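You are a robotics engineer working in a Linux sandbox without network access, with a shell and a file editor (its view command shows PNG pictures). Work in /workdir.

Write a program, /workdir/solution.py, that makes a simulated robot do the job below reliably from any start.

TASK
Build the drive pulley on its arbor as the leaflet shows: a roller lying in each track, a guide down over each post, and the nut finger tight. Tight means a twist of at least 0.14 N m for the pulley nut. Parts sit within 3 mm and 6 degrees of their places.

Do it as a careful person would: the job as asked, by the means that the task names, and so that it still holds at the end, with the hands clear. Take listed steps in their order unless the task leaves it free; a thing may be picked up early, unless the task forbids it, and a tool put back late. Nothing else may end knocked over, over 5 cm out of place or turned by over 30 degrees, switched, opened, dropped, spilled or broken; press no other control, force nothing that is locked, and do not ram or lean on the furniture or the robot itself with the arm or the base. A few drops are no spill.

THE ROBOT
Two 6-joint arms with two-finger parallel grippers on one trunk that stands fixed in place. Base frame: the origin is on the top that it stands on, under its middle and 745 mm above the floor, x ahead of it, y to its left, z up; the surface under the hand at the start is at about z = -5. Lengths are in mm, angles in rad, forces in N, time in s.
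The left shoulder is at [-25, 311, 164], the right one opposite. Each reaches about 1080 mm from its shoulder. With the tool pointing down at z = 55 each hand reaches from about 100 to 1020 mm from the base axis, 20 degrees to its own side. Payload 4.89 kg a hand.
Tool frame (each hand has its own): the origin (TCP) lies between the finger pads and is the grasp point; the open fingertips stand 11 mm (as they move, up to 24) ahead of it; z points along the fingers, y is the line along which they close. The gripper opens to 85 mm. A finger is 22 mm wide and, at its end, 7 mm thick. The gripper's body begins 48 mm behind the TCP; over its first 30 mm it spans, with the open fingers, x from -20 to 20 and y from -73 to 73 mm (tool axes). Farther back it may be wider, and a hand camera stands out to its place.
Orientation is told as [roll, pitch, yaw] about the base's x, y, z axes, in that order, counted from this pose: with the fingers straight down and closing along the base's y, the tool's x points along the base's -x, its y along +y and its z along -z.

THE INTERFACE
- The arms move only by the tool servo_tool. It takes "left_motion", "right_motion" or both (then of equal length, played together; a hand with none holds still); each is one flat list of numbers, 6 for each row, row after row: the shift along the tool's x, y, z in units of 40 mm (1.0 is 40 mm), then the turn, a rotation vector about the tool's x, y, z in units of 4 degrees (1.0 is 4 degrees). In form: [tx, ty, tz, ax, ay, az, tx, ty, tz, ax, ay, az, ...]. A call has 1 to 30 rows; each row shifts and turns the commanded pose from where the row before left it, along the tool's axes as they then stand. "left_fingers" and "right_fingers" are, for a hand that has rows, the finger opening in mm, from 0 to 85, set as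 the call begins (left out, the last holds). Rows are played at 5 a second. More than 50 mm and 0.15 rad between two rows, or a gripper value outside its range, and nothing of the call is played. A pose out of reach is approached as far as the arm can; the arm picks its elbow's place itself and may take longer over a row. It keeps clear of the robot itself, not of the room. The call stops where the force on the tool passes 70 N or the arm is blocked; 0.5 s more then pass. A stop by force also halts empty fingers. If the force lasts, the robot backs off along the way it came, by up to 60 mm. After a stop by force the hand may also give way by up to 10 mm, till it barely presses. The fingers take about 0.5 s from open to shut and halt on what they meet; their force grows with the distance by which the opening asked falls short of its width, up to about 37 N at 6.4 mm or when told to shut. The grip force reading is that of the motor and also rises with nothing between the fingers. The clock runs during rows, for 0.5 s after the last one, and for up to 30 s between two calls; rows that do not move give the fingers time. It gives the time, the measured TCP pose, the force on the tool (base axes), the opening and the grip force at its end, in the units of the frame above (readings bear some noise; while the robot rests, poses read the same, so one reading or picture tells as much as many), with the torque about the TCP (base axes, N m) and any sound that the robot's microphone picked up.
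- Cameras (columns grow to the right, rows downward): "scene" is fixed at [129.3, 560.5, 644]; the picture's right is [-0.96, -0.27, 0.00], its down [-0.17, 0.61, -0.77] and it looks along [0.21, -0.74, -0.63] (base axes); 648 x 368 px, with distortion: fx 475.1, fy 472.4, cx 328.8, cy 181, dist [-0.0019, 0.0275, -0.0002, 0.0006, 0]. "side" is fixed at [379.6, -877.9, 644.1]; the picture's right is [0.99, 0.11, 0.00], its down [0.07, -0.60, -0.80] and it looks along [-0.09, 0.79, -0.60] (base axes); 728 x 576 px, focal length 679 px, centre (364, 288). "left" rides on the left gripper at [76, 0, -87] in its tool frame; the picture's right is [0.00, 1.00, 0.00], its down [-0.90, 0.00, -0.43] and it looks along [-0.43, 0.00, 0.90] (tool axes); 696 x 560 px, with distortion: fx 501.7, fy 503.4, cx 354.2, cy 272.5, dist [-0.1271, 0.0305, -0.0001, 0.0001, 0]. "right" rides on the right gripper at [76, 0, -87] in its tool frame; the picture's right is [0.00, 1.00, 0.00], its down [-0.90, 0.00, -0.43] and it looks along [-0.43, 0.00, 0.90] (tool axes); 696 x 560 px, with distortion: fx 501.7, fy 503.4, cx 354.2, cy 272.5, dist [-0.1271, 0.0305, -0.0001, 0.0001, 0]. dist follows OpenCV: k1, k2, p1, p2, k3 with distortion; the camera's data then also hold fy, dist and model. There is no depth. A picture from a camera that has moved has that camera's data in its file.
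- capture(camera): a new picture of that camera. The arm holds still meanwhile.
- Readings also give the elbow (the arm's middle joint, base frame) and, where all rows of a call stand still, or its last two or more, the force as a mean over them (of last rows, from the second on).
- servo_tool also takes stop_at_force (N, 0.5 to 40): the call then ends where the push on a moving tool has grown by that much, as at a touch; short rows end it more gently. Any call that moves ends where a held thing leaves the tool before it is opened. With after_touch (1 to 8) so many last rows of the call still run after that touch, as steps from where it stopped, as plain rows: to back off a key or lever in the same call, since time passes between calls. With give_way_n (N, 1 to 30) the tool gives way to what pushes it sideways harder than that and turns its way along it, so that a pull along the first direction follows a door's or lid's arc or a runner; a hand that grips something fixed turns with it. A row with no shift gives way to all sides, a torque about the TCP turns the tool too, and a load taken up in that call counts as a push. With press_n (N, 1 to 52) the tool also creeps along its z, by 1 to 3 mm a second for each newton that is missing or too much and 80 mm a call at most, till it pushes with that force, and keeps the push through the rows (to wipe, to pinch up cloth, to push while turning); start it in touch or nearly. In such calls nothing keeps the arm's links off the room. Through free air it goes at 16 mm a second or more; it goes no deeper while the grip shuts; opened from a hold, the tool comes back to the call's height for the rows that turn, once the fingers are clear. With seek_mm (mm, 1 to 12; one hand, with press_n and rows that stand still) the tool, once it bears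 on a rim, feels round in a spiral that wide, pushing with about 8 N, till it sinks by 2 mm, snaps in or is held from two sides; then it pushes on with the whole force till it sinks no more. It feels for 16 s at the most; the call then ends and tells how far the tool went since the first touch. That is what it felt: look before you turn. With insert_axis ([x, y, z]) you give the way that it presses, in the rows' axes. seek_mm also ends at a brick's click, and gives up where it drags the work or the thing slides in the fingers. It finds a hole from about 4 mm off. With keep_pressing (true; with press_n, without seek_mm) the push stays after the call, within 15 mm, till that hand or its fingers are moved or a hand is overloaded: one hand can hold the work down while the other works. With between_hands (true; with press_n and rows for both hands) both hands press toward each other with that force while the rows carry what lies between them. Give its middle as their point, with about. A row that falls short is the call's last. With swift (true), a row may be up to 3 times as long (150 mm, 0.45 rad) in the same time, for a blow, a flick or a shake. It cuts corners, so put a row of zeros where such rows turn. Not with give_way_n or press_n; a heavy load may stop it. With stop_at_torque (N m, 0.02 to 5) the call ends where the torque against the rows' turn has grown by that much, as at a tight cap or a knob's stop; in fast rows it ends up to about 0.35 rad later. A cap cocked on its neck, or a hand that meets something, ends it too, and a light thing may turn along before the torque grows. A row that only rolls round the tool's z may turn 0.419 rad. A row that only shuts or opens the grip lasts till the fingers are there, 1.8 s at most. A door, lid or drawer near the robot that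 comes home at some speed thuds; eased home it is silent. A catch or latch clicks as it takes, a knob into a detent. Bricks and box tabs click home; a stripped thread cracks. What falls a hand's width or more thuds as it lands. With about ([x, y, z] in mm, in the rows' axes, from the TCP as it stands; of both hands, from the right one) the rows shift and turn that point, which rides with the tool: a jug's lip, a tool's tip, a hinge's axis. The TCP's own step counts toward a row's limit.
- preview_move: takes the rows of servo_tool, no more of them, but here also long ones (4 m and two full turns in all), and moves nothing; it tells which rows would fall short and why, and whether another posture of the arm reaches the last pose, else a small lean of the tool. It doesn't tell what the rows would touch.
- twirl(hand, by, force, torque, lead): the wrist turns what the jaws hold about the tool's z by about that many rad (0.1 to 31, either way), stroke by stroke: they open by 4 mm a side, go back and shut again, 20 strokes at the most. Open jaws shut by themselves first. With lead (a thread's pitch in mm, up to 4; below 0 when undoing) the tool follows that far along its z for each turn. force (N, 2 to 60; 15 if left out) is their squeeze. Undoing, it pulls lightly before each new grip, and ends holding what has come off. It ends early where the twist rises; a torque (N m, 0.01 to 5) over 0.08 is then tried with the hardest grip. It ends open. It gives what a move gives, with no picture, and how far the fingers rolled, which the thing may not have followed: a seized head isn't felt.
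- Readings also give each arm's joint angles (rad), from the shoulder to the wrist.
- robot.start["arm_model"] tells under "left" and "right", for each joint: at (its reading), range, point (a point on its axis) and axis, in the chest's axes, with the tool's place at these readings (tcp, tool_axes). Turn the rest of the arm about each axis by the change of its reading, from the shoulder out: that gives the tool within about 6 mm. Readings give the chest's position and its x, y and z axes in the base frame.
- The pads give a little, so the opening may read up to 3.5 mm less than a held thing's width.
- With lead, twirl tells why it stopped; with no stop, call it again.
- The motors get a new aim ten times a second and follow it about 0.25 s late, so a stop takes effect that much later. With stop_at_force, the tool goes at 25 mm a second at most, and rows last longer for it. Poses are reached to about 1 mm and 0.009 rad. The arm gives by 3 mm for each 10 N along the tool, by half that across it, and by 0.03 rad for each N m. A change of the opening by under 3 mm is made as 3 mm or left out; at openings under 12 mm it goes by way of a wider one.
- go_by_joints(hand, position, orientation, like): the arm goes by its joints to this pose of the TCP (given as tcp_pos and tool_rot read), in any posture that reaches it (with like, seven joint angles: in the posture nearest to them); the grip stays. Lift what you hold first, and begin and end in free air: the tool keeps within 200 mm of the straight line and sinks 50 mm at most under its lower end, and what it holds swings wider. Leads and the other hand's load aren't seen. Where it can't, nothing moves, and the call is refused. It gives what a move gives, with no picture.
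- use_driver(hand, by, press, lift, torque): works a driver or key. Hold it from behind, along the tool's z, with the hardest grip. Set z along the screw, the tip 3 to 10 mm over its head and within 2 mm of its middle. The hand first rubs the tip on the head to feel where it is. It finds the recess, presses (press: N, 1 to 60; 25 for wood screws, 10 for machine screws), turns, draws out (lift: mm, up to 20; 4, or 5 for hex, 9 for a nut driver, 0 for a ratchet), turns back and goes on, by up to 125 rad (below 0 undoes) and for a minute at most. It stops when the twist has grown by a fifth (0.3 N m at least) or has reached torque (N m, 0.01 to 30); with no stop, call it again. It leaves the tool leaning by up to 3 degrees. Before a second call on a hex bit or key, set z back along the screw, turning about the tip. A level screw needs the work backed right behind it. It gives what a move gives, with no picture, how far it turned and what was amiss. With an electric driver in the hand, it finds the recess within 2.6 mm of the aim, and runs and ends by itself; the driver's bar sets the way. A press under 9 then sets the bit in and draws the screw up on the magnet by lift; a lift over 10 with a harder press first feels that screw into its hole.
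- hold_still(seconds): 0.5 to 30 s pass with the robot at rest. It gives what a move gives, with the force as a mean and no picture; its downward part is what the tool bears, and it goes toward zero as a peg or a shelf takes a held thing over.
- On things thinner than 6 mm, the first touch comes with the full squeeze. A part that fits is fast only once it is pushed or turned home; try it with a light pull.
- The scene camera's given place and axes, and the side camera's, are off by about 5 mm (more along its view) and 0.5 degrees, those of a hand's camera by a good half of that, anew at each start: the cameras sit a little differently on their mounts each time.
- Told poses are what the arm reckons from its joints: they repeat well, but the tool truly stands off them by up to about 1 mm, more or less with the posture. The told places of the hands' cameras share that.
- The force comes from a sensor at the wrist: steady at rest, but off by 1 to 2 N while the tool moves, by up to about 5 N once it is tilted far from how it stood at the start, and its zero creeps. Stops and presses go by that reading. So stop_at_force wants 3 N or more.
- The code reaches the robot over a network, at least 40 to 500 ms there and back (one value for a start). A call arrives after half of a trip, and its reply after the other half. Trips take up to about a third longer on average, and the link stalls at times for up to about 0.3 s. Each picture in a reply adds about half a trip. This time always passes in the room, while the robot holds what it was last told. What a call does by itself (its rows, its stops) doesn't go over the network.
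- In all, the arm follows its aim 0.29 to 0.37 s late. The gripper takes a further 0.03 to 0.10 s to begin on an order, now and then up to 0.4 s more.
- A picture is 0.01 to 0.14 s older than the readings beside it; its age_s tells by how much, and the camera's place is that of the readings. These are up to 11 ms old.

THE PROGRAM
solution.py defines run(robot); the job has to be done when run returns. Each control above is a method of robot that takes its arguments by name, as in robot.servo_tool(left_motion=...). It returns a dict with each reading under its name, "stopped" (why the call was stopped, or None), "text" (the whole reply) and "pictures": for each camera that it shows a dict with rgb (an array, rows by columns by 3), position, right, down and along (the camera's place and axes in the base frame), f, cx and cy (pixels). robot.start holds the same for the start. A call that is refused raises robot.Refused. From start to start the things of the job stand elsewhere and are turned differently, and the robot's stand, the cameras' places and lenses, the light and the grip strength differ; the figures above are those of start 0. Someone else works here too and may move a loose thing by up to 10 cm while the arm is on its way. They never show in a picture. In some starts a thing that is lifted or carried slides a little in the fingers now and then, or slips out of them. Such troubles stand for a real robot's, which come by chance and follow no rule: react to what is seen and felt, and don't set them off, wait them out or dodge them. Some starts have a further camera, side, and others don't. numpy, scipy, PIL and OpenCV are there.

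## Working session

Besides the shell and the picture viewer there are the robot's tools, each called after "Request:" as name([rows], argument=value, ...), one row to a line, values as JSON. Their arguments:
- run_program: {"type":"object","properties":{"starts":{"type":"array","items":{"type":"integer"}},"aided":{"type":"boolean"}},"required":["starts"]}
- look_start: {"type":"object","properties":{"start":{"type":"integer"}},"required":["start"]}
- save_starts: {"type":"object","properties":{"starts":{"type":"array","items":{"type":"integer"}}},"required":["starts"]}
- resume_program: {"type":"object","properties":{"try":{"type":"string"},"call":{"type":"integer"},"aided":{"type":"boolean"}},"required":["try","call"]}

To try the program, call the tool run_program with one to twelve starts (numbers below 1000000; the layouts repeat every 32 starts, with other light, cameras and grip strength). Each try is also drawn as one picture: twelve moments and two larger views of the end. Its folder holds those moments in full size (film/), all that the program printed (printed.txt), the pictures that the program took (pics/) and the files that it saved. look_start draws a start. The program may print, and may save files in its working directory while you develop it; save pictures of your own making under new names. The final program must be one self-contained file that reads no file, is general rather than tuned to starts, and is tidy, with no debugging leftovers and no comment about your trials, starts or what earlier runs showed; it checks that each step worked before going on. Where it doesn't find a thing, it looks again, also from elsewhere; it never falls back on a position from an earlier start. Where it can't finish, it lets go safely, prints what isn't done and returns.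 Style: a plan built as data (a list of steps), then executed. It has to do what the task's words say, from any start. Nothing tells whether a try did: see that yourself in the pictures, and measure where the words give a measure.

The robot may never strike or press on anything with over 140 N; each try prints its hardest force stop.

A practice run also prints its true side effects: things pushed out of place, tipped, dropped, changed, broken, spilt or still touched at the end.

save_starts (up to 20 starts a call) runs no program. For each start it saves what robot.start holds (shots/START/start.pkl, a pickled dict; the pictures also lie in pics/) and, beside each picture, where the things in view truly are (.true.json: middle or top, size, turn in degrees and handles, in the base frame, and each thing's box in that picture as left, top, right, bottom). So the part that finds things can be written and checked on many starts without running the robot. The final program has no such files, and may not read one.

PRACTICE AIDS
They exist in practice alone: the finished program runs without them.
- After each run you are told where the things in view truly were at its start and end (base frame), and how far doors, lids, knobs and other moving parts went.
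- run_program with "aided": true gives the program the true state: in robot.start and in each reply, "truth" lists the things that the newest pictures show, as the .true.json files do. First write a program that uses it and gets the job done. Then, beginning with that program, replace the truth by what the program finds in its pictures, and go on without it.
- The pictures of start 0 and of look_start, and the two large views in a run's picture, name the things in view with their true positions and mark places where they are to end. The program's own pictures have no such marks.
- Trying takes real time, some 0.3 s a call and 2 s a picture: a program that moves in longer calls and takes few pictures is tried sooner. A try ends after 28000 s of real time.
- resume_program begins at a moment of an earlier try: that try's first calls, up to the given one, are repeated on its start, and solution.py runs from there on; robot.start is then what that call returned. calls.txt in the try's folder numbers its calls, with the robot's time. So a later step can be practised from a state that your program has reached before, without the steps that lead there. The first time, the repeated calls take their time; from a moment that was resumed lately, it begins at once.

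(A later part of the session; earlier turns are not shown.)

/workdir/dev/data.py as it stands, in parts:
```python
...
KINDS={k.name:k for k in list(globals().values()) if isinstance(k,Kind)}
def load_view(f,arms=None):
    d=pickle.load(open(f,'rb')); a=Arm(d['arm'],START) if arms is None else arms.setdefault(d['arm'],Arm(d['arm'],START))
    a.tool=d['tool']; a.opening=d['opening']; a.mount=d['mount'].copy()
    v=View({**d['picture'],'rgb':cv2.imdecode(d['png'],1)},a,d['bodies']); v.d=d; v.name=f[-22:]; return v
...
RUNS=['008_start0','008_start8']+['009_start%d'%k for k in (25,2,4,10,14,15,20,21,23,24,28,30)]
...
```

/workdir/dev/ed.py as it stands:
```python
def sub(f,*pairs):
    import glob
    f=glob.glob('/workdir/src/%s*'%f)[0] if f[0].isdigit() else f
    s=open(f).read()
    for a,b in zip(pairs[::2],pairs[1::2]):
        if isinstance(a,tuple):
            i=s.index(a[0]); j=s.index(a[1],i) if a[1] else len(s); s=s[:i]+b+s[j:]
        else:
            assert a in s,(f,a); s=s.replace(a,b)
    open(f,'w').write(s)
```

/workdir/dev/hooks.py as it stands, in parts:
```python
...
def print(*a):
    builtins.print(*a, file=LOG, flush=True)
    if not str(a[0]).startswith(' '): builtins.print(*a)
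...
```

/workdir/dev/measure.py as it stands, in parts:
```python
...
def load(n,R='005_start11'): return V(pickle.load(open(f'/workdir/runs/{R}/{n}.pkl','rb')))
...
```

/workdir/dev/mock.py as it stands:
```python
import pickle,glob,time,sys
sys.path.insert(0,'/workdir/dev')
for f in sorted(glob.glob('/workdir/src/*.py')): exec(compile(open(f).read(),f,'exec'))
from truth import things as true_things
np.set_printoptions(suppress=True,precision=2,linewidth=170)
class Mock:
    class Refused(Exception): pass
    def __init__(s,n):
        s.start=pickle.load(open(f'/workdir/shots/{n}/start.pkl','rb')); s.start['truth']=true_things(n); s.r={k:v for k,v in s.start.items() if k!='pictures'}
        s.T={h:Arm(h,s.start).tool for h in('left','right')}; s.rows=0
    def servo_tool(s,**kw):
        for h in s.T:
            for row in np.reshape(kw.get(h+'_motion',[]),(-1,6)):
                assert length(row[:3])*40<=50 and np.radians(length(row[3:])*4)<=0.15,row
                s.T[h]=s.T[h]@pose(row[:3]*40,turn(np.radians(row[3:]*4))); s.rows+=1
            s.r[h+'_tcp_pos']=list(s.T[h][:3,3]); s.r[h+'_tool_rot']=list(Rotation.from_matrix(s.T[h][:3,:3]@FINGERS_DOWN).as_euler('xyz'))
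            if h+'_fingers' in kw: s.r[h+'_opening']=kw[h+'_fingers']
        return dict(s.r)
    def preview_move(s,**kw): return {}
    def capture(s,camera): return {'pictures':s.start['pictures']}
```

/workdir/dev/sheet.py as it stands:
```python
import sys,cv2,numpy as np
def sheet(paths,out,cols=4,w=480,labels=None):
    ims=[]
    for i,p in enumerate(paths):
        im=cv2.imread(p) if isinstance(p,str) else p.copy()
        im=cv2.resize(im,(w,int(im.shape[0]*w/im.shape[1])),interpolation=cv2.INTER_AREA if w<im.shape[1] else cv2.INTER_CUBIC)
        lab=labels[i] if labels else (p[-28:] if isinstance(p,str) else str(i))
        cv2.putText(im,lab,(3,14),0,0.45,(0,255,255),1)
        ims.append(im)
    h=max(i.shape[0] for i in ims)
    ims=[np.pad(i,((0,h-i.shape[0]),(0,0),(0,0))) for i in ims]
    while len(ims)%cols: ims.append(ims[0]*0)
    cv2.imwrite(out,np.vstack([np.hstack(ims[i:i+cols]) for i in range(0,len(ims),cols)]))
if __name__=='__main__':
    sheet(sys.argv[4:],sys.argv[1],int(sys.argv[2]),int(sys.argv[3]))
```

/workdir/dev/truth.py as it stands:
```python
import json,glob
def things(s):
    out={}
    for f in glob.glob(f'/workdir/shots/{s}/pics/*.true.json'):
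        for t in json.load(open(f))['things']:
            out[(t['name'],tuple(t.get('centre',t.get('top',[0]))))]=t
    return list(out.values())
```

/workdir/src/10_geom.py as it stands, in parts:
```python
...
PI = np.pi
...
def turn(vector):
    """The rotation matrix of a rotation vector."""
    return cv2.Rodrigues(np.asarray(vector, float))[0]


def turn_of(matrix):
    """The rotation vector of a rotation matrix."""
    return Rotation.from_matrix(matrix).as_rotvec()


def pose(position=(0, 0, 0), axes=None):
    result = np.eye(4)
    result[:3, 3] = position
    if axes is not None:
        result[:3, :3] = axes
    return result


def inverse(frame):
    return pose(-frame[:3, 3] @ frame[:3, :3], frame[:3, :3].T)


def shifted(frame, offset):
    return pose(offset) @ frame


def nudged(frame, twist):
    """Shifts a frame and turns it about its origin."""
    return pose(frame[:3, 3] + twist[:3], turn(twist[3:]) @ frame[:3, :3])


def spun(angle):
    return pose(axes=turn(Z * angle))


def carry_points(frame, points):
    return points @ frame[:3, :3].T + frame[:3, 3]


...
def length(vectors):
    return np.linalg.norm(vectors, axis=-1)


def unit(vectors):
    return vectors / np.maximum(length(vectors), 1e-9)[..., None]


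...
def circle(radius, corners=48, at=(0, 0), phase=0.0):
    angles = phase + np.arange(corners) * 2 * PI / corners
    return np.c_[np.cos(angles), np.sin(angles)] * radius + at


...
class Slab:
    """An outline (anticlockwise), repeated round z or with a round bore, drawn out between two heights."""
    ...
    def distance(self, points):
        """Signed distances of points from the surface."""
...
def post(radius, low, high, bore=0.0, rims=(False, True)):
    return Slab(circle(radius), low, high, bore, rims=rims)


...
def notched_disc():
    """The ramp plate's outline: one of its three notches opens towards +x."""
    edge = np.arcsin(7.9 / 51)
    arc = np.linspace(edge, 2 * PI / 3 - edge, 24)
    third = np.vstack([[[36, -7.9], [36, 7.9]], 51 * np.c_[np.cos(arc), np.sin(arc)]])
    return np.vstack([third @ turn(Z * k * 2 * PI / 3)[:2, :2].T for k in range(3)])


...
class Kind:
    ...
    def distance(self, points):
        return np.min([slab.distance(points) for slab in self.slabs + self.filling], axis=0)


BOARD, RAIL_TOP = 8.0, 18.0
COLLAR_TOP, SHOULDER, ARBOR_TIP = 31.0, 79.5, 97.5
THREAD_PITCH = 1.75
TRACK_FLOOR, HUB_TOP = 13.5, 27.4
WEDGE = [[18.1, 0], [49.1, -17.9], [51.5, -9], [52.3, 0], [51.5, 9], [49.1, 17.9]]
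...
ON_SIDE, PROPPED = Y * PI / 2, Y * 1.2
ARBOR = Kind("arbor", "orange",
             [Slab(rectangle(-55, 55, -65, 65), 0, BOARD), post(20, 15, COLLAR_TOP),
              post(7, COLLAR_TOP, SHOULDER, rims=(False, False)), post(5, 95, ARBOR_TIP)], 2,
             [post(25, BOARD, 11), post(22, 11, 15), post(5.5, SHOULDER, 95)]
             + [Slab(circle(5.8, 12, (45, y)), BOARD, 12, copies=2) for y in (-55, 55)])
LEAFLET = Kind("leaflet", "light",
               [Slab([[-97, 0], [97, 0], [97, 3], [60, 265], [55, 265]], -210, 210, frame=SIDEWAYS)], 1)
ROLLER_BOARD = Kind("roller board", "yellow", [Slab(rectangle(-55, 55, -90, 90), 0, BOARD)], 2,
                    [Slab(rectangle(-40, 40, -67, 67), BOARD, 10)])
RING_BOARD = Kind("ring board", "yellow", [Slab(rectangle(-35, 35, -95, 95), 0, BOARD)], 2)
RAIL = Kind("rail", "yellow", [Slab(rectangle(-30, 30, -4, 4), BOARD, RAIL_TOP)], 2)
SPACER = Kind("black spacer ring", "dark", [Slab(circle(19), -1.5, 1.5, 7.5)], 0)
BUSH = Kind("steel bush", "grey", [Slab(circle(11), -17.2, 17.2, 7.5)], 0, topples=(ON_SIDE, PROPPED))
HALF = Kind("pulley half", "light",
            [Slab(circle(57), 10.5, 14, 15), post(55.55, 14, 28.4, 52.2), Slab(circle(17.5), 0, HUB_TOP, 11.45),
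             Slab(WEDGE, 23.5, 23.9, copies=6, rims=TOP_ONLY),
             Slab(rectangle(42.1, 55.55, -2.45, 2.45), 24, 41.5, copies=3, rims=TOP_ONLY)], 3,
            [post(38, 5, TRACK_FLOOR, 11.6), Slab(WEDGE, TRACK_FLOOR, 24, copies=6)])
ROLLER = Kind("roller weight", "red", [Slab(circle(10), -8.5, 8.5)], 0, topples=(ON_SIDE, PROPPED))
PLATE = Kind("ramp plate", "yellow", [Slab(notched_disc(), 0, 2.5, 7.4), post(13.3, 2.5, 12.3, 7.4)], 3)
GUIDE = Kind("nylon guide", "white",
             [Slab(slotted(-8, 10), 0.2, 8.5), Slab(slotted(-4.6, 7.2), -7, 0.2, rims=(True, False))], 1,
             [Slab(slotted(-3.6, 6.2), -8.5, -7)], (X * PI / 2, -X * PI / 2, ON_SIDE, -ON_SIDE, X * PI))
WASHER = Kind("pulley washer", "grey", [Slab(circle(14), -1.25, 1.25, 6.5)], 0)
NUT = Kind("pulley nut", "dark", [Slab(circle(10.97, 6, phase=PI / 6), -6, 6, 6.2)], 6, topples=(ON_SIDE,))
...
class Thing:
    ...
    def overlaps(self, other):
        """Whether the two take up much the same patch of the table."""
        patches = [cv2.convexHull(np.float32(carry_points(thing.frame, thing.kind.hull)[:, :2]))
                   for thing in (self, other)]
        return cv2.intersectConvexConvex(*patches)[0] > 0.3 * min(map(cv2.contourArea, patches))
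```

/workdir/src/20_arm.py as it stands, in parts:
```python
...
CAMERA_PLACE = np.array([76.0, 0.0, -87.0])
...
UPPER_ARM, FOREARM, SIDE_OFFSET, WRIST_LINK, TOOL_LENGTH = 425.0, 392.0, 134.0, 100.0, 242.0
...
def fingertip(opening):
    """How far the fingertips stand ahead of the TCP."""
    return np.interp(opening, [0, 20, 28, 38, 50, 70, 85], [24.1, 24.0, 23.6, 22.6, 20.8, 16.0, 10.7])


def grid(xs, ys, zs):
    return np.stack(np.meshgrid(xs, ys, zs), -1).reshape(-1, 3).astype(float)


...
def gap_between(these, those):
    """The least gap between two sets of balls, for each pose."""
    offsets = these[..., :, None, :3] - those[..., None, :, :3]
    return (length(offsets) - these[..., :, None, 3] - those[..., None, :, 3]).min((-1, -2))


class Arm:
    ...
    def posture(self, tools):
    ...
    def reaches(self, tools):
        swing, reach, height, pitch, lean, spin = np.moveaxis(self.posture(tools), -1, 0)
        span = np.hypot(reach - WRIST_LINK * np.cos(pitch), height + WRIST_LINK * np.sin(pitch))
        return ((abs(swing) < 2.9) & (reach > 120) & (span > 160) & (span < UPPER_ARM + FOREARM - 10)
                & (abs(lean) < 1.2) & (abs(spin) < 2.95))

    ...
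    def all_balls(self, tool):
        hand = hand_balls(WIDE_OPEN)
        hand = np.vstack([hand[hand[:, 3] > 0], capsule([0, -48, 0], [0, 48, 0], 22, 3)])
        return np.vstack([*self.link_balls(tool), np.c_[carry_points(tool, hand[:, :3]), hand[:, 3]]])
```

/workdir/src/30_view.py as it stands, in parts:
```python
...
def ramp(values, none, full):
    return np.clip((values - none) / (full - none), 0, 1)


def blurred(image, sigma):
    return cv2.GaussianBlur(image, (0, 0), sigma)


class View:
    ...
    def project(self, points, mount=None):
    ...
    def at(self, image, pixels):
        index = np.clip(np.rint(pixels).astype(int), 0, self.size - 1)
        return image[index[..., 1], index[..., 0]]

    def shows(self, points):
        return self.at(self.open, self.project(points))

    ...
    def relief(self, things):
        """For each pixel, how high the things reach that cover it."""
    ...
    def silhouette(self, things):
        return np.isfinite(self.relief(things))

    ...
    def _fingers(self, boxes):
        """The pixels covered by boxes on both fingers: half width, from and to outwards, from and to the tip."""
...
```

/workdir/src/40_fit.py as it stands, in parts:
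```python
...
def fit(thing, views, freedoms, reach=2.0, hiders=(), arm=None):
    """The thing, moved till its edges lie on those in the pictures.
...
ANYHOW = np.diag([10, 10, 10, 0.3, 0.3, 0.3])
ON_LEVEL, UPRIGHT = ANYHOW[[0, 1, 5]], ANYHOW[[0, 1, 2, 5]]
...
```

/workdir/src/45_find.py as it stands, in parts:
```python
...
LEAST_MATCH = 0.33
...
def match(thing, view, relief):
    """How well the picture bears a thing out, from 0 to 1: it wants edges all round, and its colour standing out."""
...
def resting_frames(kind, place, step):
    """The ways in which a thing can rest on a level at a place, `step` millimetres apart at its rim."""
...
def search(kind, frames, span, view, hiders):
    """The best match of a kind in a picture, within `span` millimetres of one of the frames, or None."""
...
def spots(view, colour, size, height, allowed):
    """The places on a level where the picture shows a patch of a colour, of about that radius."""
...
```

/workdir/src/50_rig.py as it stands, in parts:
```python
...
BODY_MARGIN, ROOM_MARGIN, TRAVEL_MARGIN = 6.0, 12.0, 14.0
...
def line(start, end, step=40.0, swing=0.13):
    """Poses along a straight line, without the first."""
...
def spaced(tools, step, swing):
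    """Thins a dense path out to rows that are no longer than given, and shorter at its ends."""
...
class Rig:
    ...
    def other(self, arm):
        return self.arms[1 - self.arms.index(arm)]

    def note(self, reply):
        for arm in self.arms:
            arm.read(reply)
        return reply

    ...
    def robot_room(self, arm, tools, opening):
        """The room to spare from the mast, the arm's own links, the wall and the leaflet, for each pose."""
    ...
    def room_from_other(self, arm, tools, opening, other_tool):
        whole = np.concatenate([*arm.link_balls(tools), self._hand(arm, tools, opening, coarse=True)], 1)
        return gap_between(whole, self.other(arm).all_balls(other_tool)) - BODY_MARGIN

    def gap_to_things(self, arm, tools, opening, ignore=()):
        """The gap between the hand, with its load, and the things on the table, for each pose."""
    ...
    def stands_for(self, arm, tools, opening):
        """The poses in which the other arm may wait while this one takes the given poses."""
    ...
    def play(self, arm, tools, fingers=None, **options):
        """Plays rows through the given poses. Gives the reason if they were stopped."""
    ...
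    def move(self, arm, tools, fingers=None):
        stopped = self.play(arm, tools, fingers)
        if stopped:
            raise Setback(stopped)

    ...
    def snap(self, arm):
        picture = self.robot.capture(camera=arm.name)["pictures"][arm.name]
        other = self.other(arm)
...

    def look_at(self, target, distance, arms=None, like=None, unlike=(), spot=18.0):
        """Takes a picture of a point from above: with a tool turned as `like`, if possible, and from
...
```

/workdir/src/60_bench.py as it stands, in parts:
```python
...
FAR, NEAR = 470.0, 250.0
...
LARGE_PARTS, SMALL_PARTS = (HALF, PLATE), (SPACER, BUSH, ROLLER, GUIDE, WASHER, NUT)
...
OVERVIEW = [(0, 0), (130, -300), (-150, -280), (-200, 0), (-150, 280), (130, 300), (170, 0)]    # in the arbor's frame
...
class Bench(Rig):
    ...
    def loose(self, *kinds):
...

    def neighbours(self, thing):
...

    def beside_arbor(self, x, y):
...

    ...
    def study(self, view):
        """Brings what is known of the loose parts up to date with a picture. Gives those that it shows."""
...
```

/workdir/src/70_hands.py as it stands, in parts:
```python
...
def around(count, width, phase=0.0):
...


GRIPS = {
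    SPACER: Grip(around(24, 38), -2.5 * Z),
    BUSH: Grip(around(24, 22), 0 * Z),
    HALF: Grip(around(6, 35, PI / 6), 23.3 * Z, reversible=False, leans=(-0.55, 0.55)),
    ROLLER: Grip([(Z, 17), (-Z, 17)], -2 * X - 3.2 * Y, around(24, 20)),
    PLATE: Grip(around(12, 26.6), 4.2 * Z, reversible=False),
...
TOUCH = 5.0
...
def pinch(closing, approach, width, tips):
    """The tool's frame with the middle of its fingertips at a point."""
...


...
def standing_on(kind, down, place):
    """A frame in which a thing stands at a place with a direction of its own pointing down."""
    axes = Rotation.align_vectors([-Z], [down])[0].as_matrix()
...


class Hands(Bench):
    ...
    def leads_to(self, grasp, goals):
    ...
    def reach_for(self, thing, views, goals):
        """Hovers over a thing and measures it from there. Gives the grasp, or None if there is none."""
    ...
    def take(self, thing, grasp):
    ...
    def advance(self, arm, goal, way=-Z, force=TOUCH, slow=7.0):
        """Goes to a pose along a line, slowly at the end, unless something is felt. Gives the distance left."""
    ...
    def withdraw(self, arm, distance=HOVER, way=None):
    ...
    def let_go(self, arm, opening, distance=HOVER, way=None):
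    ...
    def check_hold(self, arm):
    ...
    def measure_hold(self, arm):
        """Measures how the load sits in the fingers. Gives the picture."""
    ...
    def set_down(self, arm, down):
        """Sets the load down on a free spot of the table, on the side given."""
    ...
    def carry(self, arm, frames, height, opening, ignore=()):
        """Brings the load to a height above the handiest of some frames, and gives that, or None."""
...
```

```bash
cd /workdir && cat src/*.py > bak/v2.py && cd dev && cat > /tmp/p.py <<'E'
from ed import sub
sub('20',
'''class Setback(Exception):
    """A step did not go as it should."""
''','''class Setback(Exception):
    """A step did not go as it should. The graver that is, the more of the step's attempts it uses up."""

    def __init__(self, reason, gravity=1):
        super().__init__(reason)
        self.gravity = gravity
''',
'''        self.load = None            # the held Thing, with its frame in the tool's
''','''        self.load = None            # the held Thing, with its frame in the tool's
        self.grasp = None           # how that was taken
''',
('    def reaches(self','    def link_balls'),'''    def leeway(self, tools):
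        """How far each pose lies within the arm's range; angles count as arcs of 200 mm radius."""
        swing, reach, height, pitch, lean, spin = np.moveaxis(self.posture(tools), -1, 0)
        span = np.hypot(reach - WRIST_LINK * np.cos(pitch), height + WRIST_LINK * np.sin(pitch))
        return np.min([reach - 115, span - 155, UPPER_ARM + FOREARM - 5 - span,
                       200 * (2.93 - abs(swing)), 200 * (1.23 - abs(lean)), 200 * (2.98 - abs(spin))], axis=0)

''')
sub('45',
('def recognise(','def find_leaflet'),'''def recognise(kinds, view, level, hiders, within=True):
    """The things of these kinds that a picture shows on a level or on a board there, the surest first."""
    allowed = view.open & within & (view.relief(hiders) < level + 13)
    found = []
    for kind in kinds:
        size = 0.9 * np.sqrt(np.prod(np.sort(np.ptp(kind.hull, axis=0))[1:])) / 2
        for spot in spots(view, kind.colour, size, level + 13, allowed):
            sight = np.linspace(spot, view.eye, 40)
            if any(thing.distance(sight).min() < 5 for thing in hiders if thing.kind is LEAFLET):
                continue
            support = level
            if any(thing.distance(spot - 9 * Z) < 0 for thing in hiders if thing.kind in BOARDS):
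                support += RAIL_TOP - 3 if kind in (SPACER, WASHER) else BOARD
            frames = resting_frames(kind, np.r_[spot[:2], support], 2.6 + kind.radius / 25)
            found.append(search(kind, frames, 3 + 0.6 * kind.radius, view, hiders))
    kept, taken = [], ~(view.open & within)
    for thing in sorted(filter(None, found), key=lambda thing: -thing.score * thing.kind.radius ** 0.4):
        covered = view.silhouette([thing]) & view.open
        if thing.score > LEAST_MATCH and taken[covered].mean() < 0.3:
            kept.append(thing)
            taken |= covered
    return kept


def locate(thing, views, hiders):
    """A thing as several pictures show it together; the first alone left its height in doubt."""
    ray, fits = views[0].eye - thing.place, []
    for rise in (0, 7, -7, 14, -14):
        found = Thing(thing.kind, shifted(thing.frame, ray * rise / ray[2]))
        for freedoms, reach in (UPRIGHT, 4), (ANYHOW, 2.5), (ANYHOW, 1):
            found = fit(found, views, freedoms, reach, hiders)
        found.score = match(found, views[-1], views[-1].relief(hiders))
        fits.append(found)
        if found.score > 2 * LEAST_MATCH:
            break
    return max(fits, key=lambda found: found.score)


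''',
'LEAST_MATCH = 0.33\n','LEAST_MATCH = 0.33\nBOARDS = (ARBOR, RING_BOARD, ROLLER_BOARD)\n')
sub('50',
'BODY_MARGIN, ROOM_MARGIN, TRAVEL_MARGIN = 6.0, 12.0, 14.0','BODY_MARGIN, ARM_MARGIN, ROOM_MARGIN, TRAVEL_MARGIN = 6.0, 18.0, 12.0, 14.0\n'
'''DETOURS = sorted(itertools.product((-1, 0, 35, 75, 130, 200, 290), (0, -80, 80, -170, 170)),    # upwards, outwards
                 key=lambda detour: detour[0] + 0.6 * abs(detour[1]))''',
'return np.where(arm.reaches(tools), room, -np.inf)','return np.minimum(room, arm.leeway(tools))',
'all_balls(other_tool)) - BODY_MARGIN','all_balls(other_tool)) - ARM_MARGIN',
('    def route(','    def accepts'),'''    def paths(self, arm, goal, opening):
        """Yields the paths to a pose that are clear of everything but the other arm, the shortest first."""
        ends = np.array([arm.tool, goal])
        room = min(self.robot_room(arm, ends, opening).min() - 2, 8)
        gap = min(self.gap_to_things(arm, ends, opening).min() - 2, TRAVEL_MARGIN)
        share = np.linspace(0, 1, 600)
        for rise, bulge in DETOURS:
            lifted = ends.copy()
            if rise >= 0:
                lifted[:, 2, 3] = ends[:, 2, 3].max() + rise
            postures = np.linspace(*arm.posture(lifted), len(share))
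            postures[:, 1] += bulge * np.sin(PI * share)
            across = arm.tools(postures)
            across[:, 2, 3] = np.linspace(*lifted[:, 2, 3], len(share))
            path = np.concatenate([np.linspace(ends[0], lifted[0], 200), across, np.linspace(lifted[1], ends[1], 200)])
            samples = spaced(path, 20, 0.12)
            if (arm.leeway(samples).min() >= room and self.robot_room(arm, samples, opening).min() >= room
                    and self.gap_to_things(arm, samples, opening).min() >= gap):
                yield path

    def route(self, arm, paths, opening, other_tool):
        """Poses along the first of the paths that the other arm leaves clear, or None."""
        for path in paths:
            rooms = self.room_from_other(arm, np.array([path[0], *spaced(path, 20, 0.12)]), opening, other_tool)
            if rooms.min() >= min(rooms[0] - 2, rooms[-1] - 2, 8):
                return list(spaced(path, 28 if arm.load else 39, 0.13))
        return None

''',
('        for stand in self.stands_for(arm, [goal, *then], opening):','                if aside is None'),'''        stands = self.stands_for(arm, [goal, *then], opening)
        for stand, paths in zip(stands, itertools.tee(self.paths(arm, goal, opening), len(stands))):
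            if sight is not None and gap_between(sight, other.all_balls(stand)) < 0:
                continue
            way = self.route(arm, paths, opening, stand)
            if way is None:
                continue
            if stand is not other.tool:
                aside = self.route(other, self.paths(other, stand, other.opening), other.opening, arm.tool)
''',
'np.flatnonzero(arm.reaches(tools))','np.flatnonzero(arm.leeway(tools) > 8)',
'tries == 25','tries == 15')
sub('60',
'FIXTURES = (ARBOR, LEAFLET, RING_BOARD, ROLLER_BOARD, RAIL)\n','',
'''    def one(self, kind):''','''    def __init__(self, robot):
        super().__init__(robot)
        self.astray = set()    # the kinds of which a part has got away
        self.tried = []        # the tool's poses in all grasps so far

    def one(self, kind):''',
'''    def find_arbor(self):''','''    def off_axis(self, places):
        return length((places - self.one(ARBOR).place)[..., :2])

    def find_arbor(self):''',
'over the work table")','over the work table", np.inf)',
'''            seen = recognise(kinds, view, self.table, hiders)
''','''            seen = recognise(kinds, view, self.table, hiders) + self.strays(kinds, view, hiders)
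''',
'''    def in_plain_sight(''','''    def strays(self, kinds, view, hiders):
        """The parts that got away and lie on the pulley."""
        half, plate, found = self.one(HALF), self.one(PLATE), []
        for kind in self.astray.intersection(kinds, SMALL_PARTS) if half and half.seat else []:
            level = plate.place[2] + PLATE_THICKNESS if plate and plate.seat else half.place[2] + WEDGE_TOP
            fitted = [thing for thing in hiders if thing.kind is kind]
            found += recognise([kind], view, level, hiders, view.silhouette([half]) & ~view.silhouette(fitted))
        return found

    def in_plain_sight(''',
('    def seek(',None),'''    def everywhere(self):
        """Points to look at, and from how far, ever farther afield."""
        places = sorted(grid(np.arange(-340, 341, 170), np.arange(-600, 601, 200), [0]), key=length)
        return ([(self.beside_arbor(0, 0), 1.2 * NEAR)] + [(self.beside_arbor(x, y), FAR) for x, y in OVERVIEW]
                + [(self.beside_arbor(x, y), 1.2 * NEAR) for x, y, _ in places])

    def seek(self, kinds, looks, radius=np.inf):
        """Yields loose things of these kinds within a radius of the arbor, the surest first, each with a close
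        picture of it. Whenever it knows of no more, it takes the next of the looks."""
        eyes, examined = [], []
        while True:
            fresh = [thing for thing in self.loose(*kinds) if self.off_axis(thing.place) < radius
                     and sum(length(thing.place - place) < 12 for place in examined) < 2]
            if fresh:
                target = max(fresh, key=lambda thing: thing.score)
                examined.append(target.place)
                view = self.look_at(target.place, NEAR, unlike=eyes[-1:], spot=min(target.kind.radius + 4, 40))
            elif looks:
                view = self.look_at(*looks.pop(0), unlike=eyes[-1:])
            else:
                return
            if view:
                eyes.append(view.eye)
                for thing in self.study(view):
                    if fresh and thing.kind in kinds and length(thing.place - target.place) < 25:
                        yield thing, view
''')
sub('10','TRACK_FLOOR, HUB_TOP = 13.5, 27.4','TRACK_FLOOR, WEDGE_TOP, HUB_TOP, PLATE_THICKNESS = 13.5, 24.0, 27.4, 2.5',
'Slab(WEDGE, TRACK_FLOOR, 24, copies=6)','Slab(WEDGE, TRACK_FLOOR, WEDGE_TOP, copies=6)',
'''"yellow", [Slab(notched_disc(), 0, 2.5, 7.4), post(13.3, 2.5, 12.3, 7.4)], 3)''','''"yellow",
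             [Slab(notched_disc(), 0, PLATE_THICKNESS, 7.4), post(13.3, PLATE_THICKNESS, 12.3, 7.4)], 3)''')
sub('70',
'''    leans: tuple = (0.0,)    # leaning lets a corner of each finger dip into a gap
''','''    leans: tuple = (0.0,)    # leaning lets a corner of each finger dip into a gap
    down: tuple = (0, 0, -1)
''',
'-2 * X - 3.2 * Y, around(24, 20))','4 * Y - 3.3 * X, around(24, 20), down=(1, 0, 0))',
('    down: np.ndarray = None ','    opening: float'),'''    hold: np.ndarray     # the thing's frame in the tool's, once its symmetry has been made use of
    down: np.ndarray     # the side of the thing, so held, on which it can be set down
    fitting: bool        # whether it can go onto the arbor so
''',
'straight, guises = -Z, [pose()','straight, guises = np.array(grip.down, float), [pose()',
'        straight, guises = X, [roll @ guise','        guises = [roll @ guise',
'@ straight), hold=inverse(tool))','@ straight), inverse(tool), straight, True)',
'cost - depth / 2, down, inverse(tool))','cost - depth / 2, inverse(tool), down, False)',
'''1.0 * (arm is not self.active)
''','''1.0 * (arm is not self.active)
            grasp.cost += sum(2.0 for other in tried if np.linalg.norm((other - tool)[:3, :3]) < 0.6)
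''',
'''        for grasp in grasps:
            arm, tool = grasp.arm, thing''','''        tried = [tool for tool in self.tried if length(carry_points(tool, 22 * Z) - thing.place) < thing.kind.radius]
        for grasp in grasps:
            arm, tool = grasp.arm, thing''',
'if self.leads_to(grasp, goals) and','if (not grasp.fitting or not goals or self.leads_to(grasp, goals)) and',
('    def leads_to','    def size_up'),'''    def leads_to(self, grasp, goals):
        """Tells whether a goal is within reach; adds to the cost if the camera would not be over the pulley there."""
        tools = np.array(goals[::1 + len(goals) // 12]) @ inverse(grasp.hold)
        rooms = [self.robot_room(grasp.arm, tools @ spun(slack), grasp.width + 10) for slack in (-0.12, 0.12)]
        grasp.cost += 1.5 * (len(goals) == 1 and self.off_axis(carry_points(tools[0], CAMERA_PLACE)) > 80)
        return np.minimum(*rooms).max() > 5

''',
'if grasp.down is not None:','if not grasp.fitting:',
('            view, others = self.snap(grasp.arm)','            thing.frame = fit(self.settled'),'''            self.tried.append(tool)
            views, others = views + [self.snap(grasp.arm)], self.neighbours(thing)
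            found = locate(thing, views, others)
            if found.score < 0.8 * LEAST_MATCH:
                raise Setback(f"the {thing.kind.name} is no longer as it was seen")
''',
'''        self.grip_width = arm.opening
        self.snap(arm)
''','''        arm.grasp, grasp.width = grasp, arm.opening
''',
('    def check_hold','    def measure_hold'),'''    def check_hold(self, arm):
        if not arm.holds:
            raise Setback(f"the {arm.load.kind.name} slipped out of the fingers")

    def lose(self, thing):
        """Notes that a thing has got away, so that it is looked for first below where it was."""
        level = self.table + COLLAR_TOP * (self.off_axis(thing.place) < 50)
        self.things.append(Thing(thing.kind, standing_on(thing.kind, -Z, np.r_[thing.place[:2], level]), 2.0))
        self.astray.add(thing.kind)

    def free_hands(self):
        """Sets down what is held, or notes that it fell."""
        for arm in self.arms:
            if arm.holds:
                self.set_down(arm)
            elif arm.load:
                self.lose(arm.held)
                self.let_go(arm, arm.opening, 60, Z)

''',
'''[length(spots) - 150]
                      + [length((spots - arm.base)[:, :2]) - 200 for arm in self.arms], axis=0) - kind.radius''',
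'''[length(spots) - 150]
                      + [length((spots - arm.base)[:, :2]) - 200 for arm in self.arms]
                      + [self.off_axis(spots) - 80], axis=0) - kind.radius''',
'''    def set_down(self, arm, down):
        """Sets the load down on a free spot of the table, on the side given."""
        kind, opening = arm.load.kind, self.grip_width + 12''','''    def set_down(self, arm):
        """Sets the load down on a free spot of the table."""
        kind, down, opening = arm.load.kind, arm.grasp.down, arm.grasp.width + 12''',
'shifted(tool, -2 * Z), force=4.0)','shifted(tool, -3.5 * Z), force=4.0, slow=9)')
sub('20','''    @property
    def held(self):''','''    @property
    def holds(self):
        """Whether it has a load, and that is still between the fingers."""
        return bool(self.load) and self.opening > self.grasp.width - 2.5

    @property
    def held(self):''')
E
python /tmp/p.py 2>&1 | tail -3; PYTHONPATH=. python /tmp/p.py
cat > ../src/80_job.py <<'E'


# ---------------------------------------------------------------- the job

ATTEMPTS = 8
CROWDING = 100.0
NUT_TORQUE = 0.25
PECKS = [0.9 * Y, -0.9 * Y, 1.4 * X, -1.4 * X, 1.8 * Y, -1.8 * Y, 2.6 * X, -2.6 * X]


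@dataclass(eq=False)
class Seat:
    """Where a part belongs, and how it gets there."""
    kind: Kind
    host: Kind                    # what it is lined up with
    frame: np.ndarray             # in the host's frame
    turns: int = 24               # how many ways round the upright it may sit
    release: tuple = (-3, 4.5)    # between which heights above the seat it may be let go
    push: float = TOUCH           # the force that it may take to get it that far
    spread: float = 10.0          # how far the fingers may open there
    finish: object = None         # what takes it home from there

    @property
    def on_shaft(self):
        return not self.frame[:2, 3].any()


class Builder(Hands):
    """Puts the pulley together."""

    @property
    def stack(self):
        return [thing for thing in self.things if thing.seat or thing.kind is ARBOR]

    def seat_frames(self, seat):
        frame = self.one(seat.host).frame @ seat.frame
        if seat.on_shaft:
            frame[:2, 3] = self.one(ARBOR).place[:2]
        return [nudged(frame, np.r_[0, 0, 0, Z * k * 2 * PI / seat.turns]) for k in range(seat.turns)]

    def nearest_seat(self, seat, thing):
        return min(self.seat_frames(seat), key=lambda frame: np.linalg.norm((frame - thing.frame)[:3, :3]))

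    def perform(self, action, *arguments):
        """Carries a step out, beginning afresh after each setback."""
        used = 0
        while True:
            try:
                self.free_hands()
                return action(self, *arguments)
            except Setback as setback:
                used += setback.gravity
                if used >= ATTEMPTS:
                    raise

    def make_room(self):
        """Moves aside the small parts that the pulley half would cover or hem in."""
        for _ in range(10):
            arm = self.take_one(self.seek((ROLLER, GUIDE, NUT), [(self.beside_arbor(0, 0), 1.1 * NEAR)] * 2, CROWDING))
            if not arm:
                return
            self.set_down(arm)

    def mount(self, seat):
        part = self.found_in(seat) or self.place(self.fetch(seat), seat)
        if seat.finish:
            seat.finish(self, self.active, part)
        if not any(self.sits(part, view) for view in self.views_of(part)):
            self.things.remove(part)
            self.lose(part)
            raise Setback(f"the {seat.kind.name} does not sit as it should")

    def found_in(self, seat):
        """The part that an earlier attempt left in a seat, or that fell into it, or None."""
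        for thing in self.stack:
            if thing.seat is seat:
                return thing
        part = Thing(seat.kind, self.seat_frames(seat)[0], seat=seat)
        if seat.kind in self.astray and all(self.sits(part, view) for view in self.views_of(part, at_hand=False)):
            self.things = [thing for thing in self.things if thing not in self.loose(seat.kind) or not thing.overlaps(part)]
            self.things.append(part)
            return part
        return None

    def take_one(self, finds, goals=()):
        """Takes up the first of the finds that can be grasped. Gives the arm, or None."""
        for thing, view in finds:
            grasp = self.reach_for(thing, [view], goals)
            if grasp:
                self.take(thing, grasp)
                return grasp.arm
        return None

    def fetch(self, seat):
        """Takes up a part the way it is to be fitted, if need be after turning it on the table. Gives the arm."""
        for _ in range(4):
            arm = self.take_one(self.seek([seat.kind], self.everywhere()), self.seat_frames(seat))
            if not arm:
                raise Setback(f"no {seat.kind.name} was found within reach", ATTEMPTS / 2)
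            if arm.grasp.fitting:
                return arm
            self.set_down(arm)
        raise Setback(f"the {seat.kind.name} could not be brought the right way up")

    def views_of(self, part, at_hand=True):
        """Yields pictures of a part on the arbor, from the hand as it stands and then from other sides."""
        views = [self.snap(self.active)] if at_hand else []
        yield from views
        for _ in range(2):
            view = self.look_at(part.place, 0.8 * NEAR, unlike=[view.eye for view in views] + [part.place + Z])
            if not view:
                raise Setback(f"the seat of the {part.kind.name} cannot be seen")
            views.append(view)
            yield view

    def sits(self, part, view):
        """Whether a picture shows a part in its seat."""
        self.measure_stack(view)
        others, seat = self.neighbours(part), self.nearest_seat(part.seat, part)
        found = fit(Thing(part.kind, seat), [view], 0.3 * ON_LEVEL, 2, others)
        offset = inverse(seat) @ found.frame
        askew = length(turn_of(offset[:3, :3]) * [1, 1, part.kind in (PLATE, GUIDE)])
        return match(found, view, view.relief(others), True) > LEAST_MATCH and length(offset[:3, 3]) < 2.8 and askew < 0.12

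    def measure_stack(self, view, load=()):
        for thing in self.stack:
            if thing.kind in (ARBOR, HALF, PLATE):
                others = self.neighbours(thing) + list(load)
                for reach in (1.5,) if thing.kind is ARBOR else (4, 1.2):
                    thing.frame = fit(thing, [view], ON_LEVEL * [0.1, 0.1, 0, 0, 0, 0.1 * reach], reach, others).frame
            else:
                thing.frame = self.nearest_seat(thing.seat, thing)

    def place(self, arm, seat):
        """Brings the load into its seat and lets go of it, unless it is to be screwed on. Gives the part."""
        frames, opening = self.seat_frames(seat), arm.grasp.width + seat.spread
        drop = self.table + ARBOR_TIP + 16 - Thing(seat.kind, frames[0]).foot
        if self.carry(arm, frames, drop, opening, self.stack) is None:
            raise Setback(f"there is no way to bring the {seat.kind.name} to its seat")
        self.measure_stack(self.measure_hold(arm), [arm.held])
        part = Thing(seat.kind, self.nearest_seat(seat, arm.held), seat=seat)
        goal = part.frame @ inverse(arm.load.frame)
        self.move(arm, line(arm.tool, shifted(goal, (drop - 3) * Z)))
        if not self.sink(arm, goal, seat) and not (self.wriggle if seat.on_shaft else self.peck)(arm, goal, seat):
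            self.withdraw(arm, goal[2, 3] + drop - arm.tool[2, 3], Z)
            raise Setback(f"the {seat.kind.name} would not go down")
        self.things.append(part)
        if seat.kind is NUT:
            arm.load = None
        else:
            self.let_go(arm, opening, goal[2, 3] + drop + 4 - arm.tool[2, 3], Z)
        return part

    def sink(self, arm, goal, seat):
        """Lowers the load till it bears on something. Tells whether it got deep enough."""
        self.advance(arm, shifted(goal, seat.release[0] * Z), force=seat.push, slow=200 if seat.on_shaft else 24)
        self.check_hold(arm)
        return arm.tool[2, 3] < goal[2, 3] + seat.release[1]

    def wriggle(self, arm, goal, seat):
        """Feels round for the way on, wherever a ring catches on the shaft."""
        for _ in range(4):
            self.play(arm, [arm.aim] * 3, press_n=10, seek_mm=3, insert_axis=(-arm.aim[2, :3]).tolist())
            arm.aim = arm.tool
            if self.sink(arm, pose([*arm.tool[:2, 3], goal[2, 3]], goal[:3, :3]), seat):
                return True
        return False

    def peck(self, arm, goal, seat):
        """Lifts the load and tries a little to each side, since rubbing would only turn the pulley along."""
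        for offset in PECKS:
            rise = arm.tool[2, 3] + 4 - goal[2, 3]
            self.move(arm, [shifted(arm.aim, 5 * Z), shifted(goal @ pose(offset), rise * Z)])
            if self.sink(arm, goal @ pose(offset), seat):
                return True
        return False

    def come_above(self, arm, tool, opening):
        """Brings the empty hand above a pose on the arbor's axis."""
        above = shifted(tool, (self.table + ARBOR_TIP + 36 - tool[2, 3]) * Z)
        self.move(arm, line(arm.tool, above, 10, 0.08) + [above], opening)

    def press_home(self, arm, half):
        """Pushes the hub down the bush with a fingertip on either side."""
        tool = pinch(unit(arm.tool[:3, 1] * [1, 1, 0]), -Z, 28, half.place + HUB_TOP * Z)
        self.come_above(arm, tool, 28)
        self.advance(arm, tool, slow=40)
        for force in (38, 52, 52):
            self.play(arm, [arm.aim] * 28, press_n=force)
            arm.aim, proud = arm.tool, arm.tool[2, 3] - tool[2, 3]
            if proud < 1:
                break
        self.withdraw(arm, 70 - proud)
        if proud > 2.2:
            raise Setback("the pulley half would not go home")

    def tighten(self, arm, nut):
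        """Turns the nut till it has stood the twist twice running, and is down on the washer."""
        level, firm = nut.place[2] + GRIPS[NUT].tips[2] + fingertip(19), 0
        if arm.tool[2, 3] > level + 25:
            self.advance(arm, pose([*nut.place[:2], level + 4], arm.aim[:3, :3]))
        for _ in range(7):
            reply = self.note(self.robot.twirl(hand=arm.name, by=12, torque=NUT_TORQUE, lead=THREAD_PITCH))
            arm.aim, proud = arm.tool, arm.tool[2, 3] - level
            firm = firm + 1 if "torque asked for" in (reply["stopped"] or "") else 0
            if firm == 2 or proud < -6:
                break
        self.let_go(arm, 32, 60, Z)
        if firm < 2 or proud > 5:
            raise Setback("the nut did not come tight on the washer")

    def clear_away(self):
        """Raises both hands, and makes sure that all that shows of the pulley still sits as it should."""
        view = self.look_at(self.one(NUT).place, NEAR, unlike=[self.one(NUT).place + Z])
        for part in self.stack:
            if part.kind in (PLATE, GUIDE, NUT) and not (view and self.sits(part, view)):
                if not any(self.sits(part, other) for other in self.views_of(part, at_hand=False)):
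                    raise Setback(f"the {part.kind.name} no longer sits as it should", ATTEMPTS)

    def give_up(self):
        """Sets down what is held, as far as that can be done."""
        try:
            self.perform(Builder.free_hands)
        except Setback as setback:
            print(f"A part is still in the hand: {setback}.")


def on_half(angle, radius, height, axes=None):
    return spun(angle) @ pose([radius, 0, height], axes)


PLAN = [
    ("find the arbor", Builder.find_arbor),
    ("find the leaflet's stand", Builder.find_surroundings),
    ("calibrate the hand cameras", Builder.calibrate),
    ("look the table over", Builder.survey),
    ("make room round the arbor", Builder.make_room),
    ("put the spacer ring on the arbor", Builder.mount, Seat(SPACER, ARBOR, pose(31.8 * Z))),
    ("put the bush on the spacer ring", Builder.mount, Seat(BUSH, ARBOR, pose(50.5 * Z))),
    ("press the pulley half onto the bush", Builder.mount,
     Seat(HALF, ARBOR, pose(33.3 * Z), release=(24, 33), push=12, finish=Builder.press_home)),
    *[(f"lay a roller in track {k + 1}", Builder.mount,
       Seat(ROLLER, HALF, on_half((k + 0.5) * PI / 3, 29, TRACK_FLOOR + 10, turn(Z * PI / 2) @ turn(ON_SIDE)),
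            turns=1, release=(5.5, 7.5), push=4, spread=3)) for k in range(6)],
    ("put the ramp plate on", Builder.mount, Seat(PLATE, HALF, pose(34.5 * Z), turns=3)),
    *[(f"push a guide down over post {k + 1}", Builder.mount,
       Seat(GUIDE, HALF, on_half(k * 2 * PI / 3, 41.5, 36.8), turns=1, push=7)) for k in range(3)],
    ("put the washer on", Builder.mount, Seat(WASHER, ARBOR, pose(81.3 * Z))),
    ("screw the nut on finger tight", Builder.mount,
     Seat(NUT, ARBOR, pose(88.6 * Z), release=(8, 17), finish=Builder.tighten)),
    ("clear the hands away and check the pulley", Builder.clear_away),
]


def run(robot):
    builder = Builder(robot)
    for number, (words, *step) in enumerate(PLAN):
        try:
            builder.perform(*step)
        except Setback as setback:
            print(f"Could not {words}: {setback}.")
            builder.give_up()
            print("Not done: " + "; ".join(words for words, *_ in PLAN[number:]) + ".")
            return
    print("The pulley is built.")
E
cat > /tmp/p.py <<'E'
from ed import sub
sub('45','def match(thing, view, relief):','def match(thing, view, relief, expected=False):',
'doubt = ramp(in_sight, 0.2, 0.8) if kind.radius > 50 else ramp(in_sight, 0.4, 0.9)\n    return float(edges * ramp(standing_out, -0.1, 0.6) * doubt)',
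'''if expected: return float(edges), float(colour[covered & free].mean()), float(standing_out), in_sight
    doubt = ramp(in_sight, 0.2, 0.8) if kind.radius > 50 else ramp(in_sight, 0.4, 0.9)
    return float(edges * ramp(standing_out, -0.1, 0.6) * doubt)''')
E
PYTHONPATH=. python /tmp/p.py
cat > e4.py <<'E'
from data import *
# verification scores: after placing (+) and before (-)
out={}
for rr in ['022_start2']+['023_start%d'%k for k in (0,3,4,5,6)]:
    for f in sorted(glob.glob('/workdir/runs/'+rr+'/v*.pkl')):
        d=pickle.load(open(f,'rb'))
        if d['tag']!='place': continue
        if rr[-1]=='6' and int(f[-7:-4])>72: break
        v=load_view(f); th=[Thing(KINDS[k],F,0,s) for k,F,s in d['things']]; part=th[-1]; others=[t for t in th[:-1] if t.seat or t.kind is ARBOR]
        for sign,w in (('+',v),('-',prev if part.kind is not SPACER else None)):
            if w is None: continue
            g=fit(part,[w],0.3*ON_LEVEL,2,others); m=match(g,w,w.relief(others),True)
            out.setdefault(part.kind.name+sign,[]).append('(%s d%.1f)'%(' '.join('%d'%(100*x) for x in m) if m else 0,length(g.place-part.place)))
        prev=v
for k in sorted(out): print(k,*out[k])
E
python e4.py
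```

```text
  File "/tmp/p.py", line 1, in <module>
    from ed import sub
ModuleNotFoundError: No module named 'ed'
black spacer ring+ (88 83 83 69 d0.3) (92 81 81 66 d0.8) (83 83 83 71 d0.3) (89 83 83 67 d0.6) (85 86 86 69 d0.3) (88 85 85 70 d0.1)
nylon guide+ (70 68 64 82 d0.9) (87 77 73 82 d0.6) (75 65 59 85 d1.1)
nylon guide- (-1 5 1 84 d0.9) (15 0 0 5 d0.5) (6 11 3 87 d0.8)
pulley half+ (73 95 88 78 d0.3) (67 96 94 80 d0.7) (69 96 90 78 d0.4) (68 97 90 82 d0.6) (69 93 88 77 d0.2)
pulley half- (0 3 -1 84 d0.6) (0 4 3 84 d0.2) (0 3 -1 84 d0.2) (0 4 0 86 d0.6) (0 2 -1 82 d0.0)
pulley nut+ (71 91 62 85 d0.0)
pulley nut- (0 71 48 85 d0.3)
pulley washer+ (83 91 90 77 d0.6)
pulley washer- (23 3 2 73 d0.1)
ramp plate+ (82 99 93 83 d0.4)
ramp plate- (37 1 1 91 d0.9)
roller weight+ (46 71 64 85 d0.6) (52 74 70 78 d0.5) (66 93 83 79 d0.7) (74 92 85 74 d1.1) (8 75 64 75 d0.5) (40 92 87 75 d1.5) (70 99 96 73 d1.6) (-16 82 67 79 d1.0) (50 93 91 80 d0.7) (20 92 78 80 d0.5) (53 91 84 76 d0.6) (41 46 46 74 d1.2) (62 65 61 87 d1.3) (72 43 42 76 d1.0) (60 52 51 80 d0.1) (36 73 61 72 d1.8) (22 91 88 77 d1.2) (48 91 85 86 d0.3)
roller weight- (-2 0 0 32 d0.9) (13 0 0 67 d0.8) (4 0 0 68 d0.5) (0 0 0 54 d1.2) (-9 0 0 61 d0.9) (-15 0 0 62 d1.1) (6 0 0 72 d0.8) (4 0 -4 69 d0.6) (0 0 0 82 d1.0) (3 0 0 69 d0.5) (-8 0 -1 54 d0.3) (24 0 0 33 d0.9) (22 0 0 75 d0.8) (19 0 0 64 d1.2) (1 0 0 62 d0.8) (-14 0 0 62 d0.9) (-4 0 0 35 d0.3) (9 0 0 65 d1.0)
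steel bush+ (88 72 32 64 d0.4) (85 85 44 64 d0.4) (76 57 17 66 d0.5) (91 90 48 65 d0.1) (87 70 28 65 d0.1)
steel bush- (2 67 26 64 d0.9) (-3 63 24 64 d1.2) (3 67 27 64 d0.9) (4 75 33 63 d0.4) (3 71 30 65 d0.4)
```

```bash
cd /workdir/dev && cat > /tmp/p.py <<'E'
from ed import sub
sub('45',('    if expected: return','\n\n\ndef resting'),'''    if expected:
        return float(edges * ramp(standing_out, -0.1, 0.25) * ramp(in_sight, 0.2, 0.5))
    doubt = ramp(in_sight, 0.2, 0.8) if kind.radius > 50 else ramp(in_sight, 0.4, 0.9)
    return float(edges * ramp(standing_out, -0.1, 0.6) * doubt)''',
'''and its colour standing out."""''','''and its colour standing out.
    Less is asked of a thing that is expected just there."""''')
E
PYTHONPATH=. python /tmp/p.py
cat > e4.py <<'E'
from data import *
for rr in RUNS+['023_start%d'%k for k in (3,5,6,7)]:
    fs=sorted(glob.glob('/workdir/runs/'+rr+'/v*.pkl'))[2:20]; R={}
    for f in fs[::2]:
        v=load_view(f)
        white = v.smooth[v._fingers([(8, 2.5, 9.5, -30, -8)])].mean(0) * [1, 1, 1.04]
        logs = np.log(blurred(v.smooth, 1.5) * np.float32(white.mean() / white) + 4)
        wb=np.dstack([logs[..., 0] - logs[..., 1], logs[..., 2] - logs[..., 1]])
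        for t in v.d['truth'] or []:
            c=np.array(t['centre'])
            if t['name']=='roller weight' and v.shows(c): R.setdefault('r'+v.arm.name[0],[]).append(v.at(wb,v.project(c+8*Z)))
        if v.d['things']:
            P=carry_points(v.d['things'][0][1],np.c_[circle(45,12),np.full(12,8)]); R.setdefault('a'+v.arm.name[0],[]).extend(v.at(wb,v.project(P))[v.shows(P)])
    print(rr,*['%s %s'%(k,np.median(R[k],0)) for k in sorted(R) if len(R[k])])
E
python e4.py; python - <<'E'
import sys; sys.path.insert(0,'/workdir/dev')
from truth import things
for s in list(range(32))+[65]:
    T=things(s); z=min(t['foot_top_z'][0] for t in T if t['name']=='pulley half')
    print(s,*['%s(t%d f%.0f h%.0f)'%(t['name'].split()[-1][:3],t['tilt'],t['foot_top_z'][0]-z,t['foot_top_z'][1]-t['foot_top_z'][0]) for t in T if 'board' not in t['name'] and 'ring' not in t['name'] and 'washer' not in t['name'] and (t['foot_top_z'][0]-z>1.5 or (t['tilt']>2 and ('roller' not in t['name'] or abs(t['foot_top_z'][1]-t['foot_top_z'][0]-20)>1.1)))],end='; ')
E
```

```text
008_start0 ar [ 0.13 -0.29] rr [1.33 0.16]
008_start8 ar [ 0.01 -0.06] rr [0.99 0.24]
009_start25 ar [ 0.02 -0.05] rr [0.99 0.02]
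009_start2 ar [ 0.03 -0.08] rr [ 1.16 -0.63]
009_start4 rr [1.22 0.18]
009_start10 rr [1.6  0.61]
009_start14 ar [ 0.05 -0.  ] rr [ 1.15 -0.1 ]
009_start15 rr [1.27 0.15]
009_start20 rr [1.16 0.26]
009_start21 ar [ 0.01 -0.03] rr [1.19 0.32]
009_start23 rr [1.16 0.14]
009_start24 rr [1.44 0.05]
009_start28 rr [ 1.05 -0.31]
009_start30 ar [0.1 0. ] rr [1.11 0.04]
023_start3 al [ 0.53 -0.35] ar [ 0.44 -0.55] rl [0.88 0.23] rr [1.03 0.09]
023_start5 al [ 0.38 -0.5 ] ar [ 0.37 -0.43] rl [ 0.71 -0.39] rr [ 0.65 -0.25]
023_start6 al [ 0.46 -0.28] ar [ 0.51 -0.39] rl [ 1.02 -0.11] rr [ 1.02 -0.4 ]
023_start7 ar [ 0.48 -0.3 ] rr [ 0.94 -0.31]
0 bus(t0 f8 h35) wei(t0 f8 h20) wei(t0 f8 h20); 1 wei(t0 f8 h20); 2; 3 wei(t1 f8 h20); 4 wei(t0 f8 h19) wei(t121 f-4 h27); 5 wei(t0 f8 h20); 6 wei(t0 f8 h20); 7 wei(t0 f8 h20); 8 wei(t4 f9 h21) wei(t0 f8 h20); 9 wei(t0 f8 h20); 10 wei(t0 f8 h20); 11 bus(t90 f-4 h31) wei(t90 f0 h17) wei(t0 f8 h20); 12; 13 wei(t0 f8 h20); 14 bus(t90 f-3 h29) wei(t0 f8 h20); 15 wei(t0 f8 h20); 16 wei(t90 f0 h17) wei(t0 f8 h19) wei(t0 f8 h19); 17 wei(t0 f8 h19) wei(t90 f0 h17); 18 wei(t101 f6 h23) wei(t0 f8 h19); 19 bus(t0 f8 h35) wei(t0 f8 h20); 20 bus(t64 f-3 h40); 21 wei(t23 f-2 h25); 22 bus(t0 f8 h35); 23 bus(t90 f6 h25) wei(t90 f0 h17); 24 bus(t0 f8 h35) wei(t135 f-4 h28) wei(t0 f8 h20) wei(t79 f7 h23); 25 wei(t31 f-3 h27) wei(t159 f6 h25) wei(t0 f8 h20) wei(t90 f0 h17); 26 wei(t0 f8 h19); 27 wei(t0 f8 h20); 28 bus(t69 f-5 h41) wei(t0 f8 h19); 29; 30 wei(t90 f0 h17) wei(t0 f8 h20); 31 wei(t0 f8 h20) wei(t0 f8 h20); 65 wei(t0 f8 h20); 
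```

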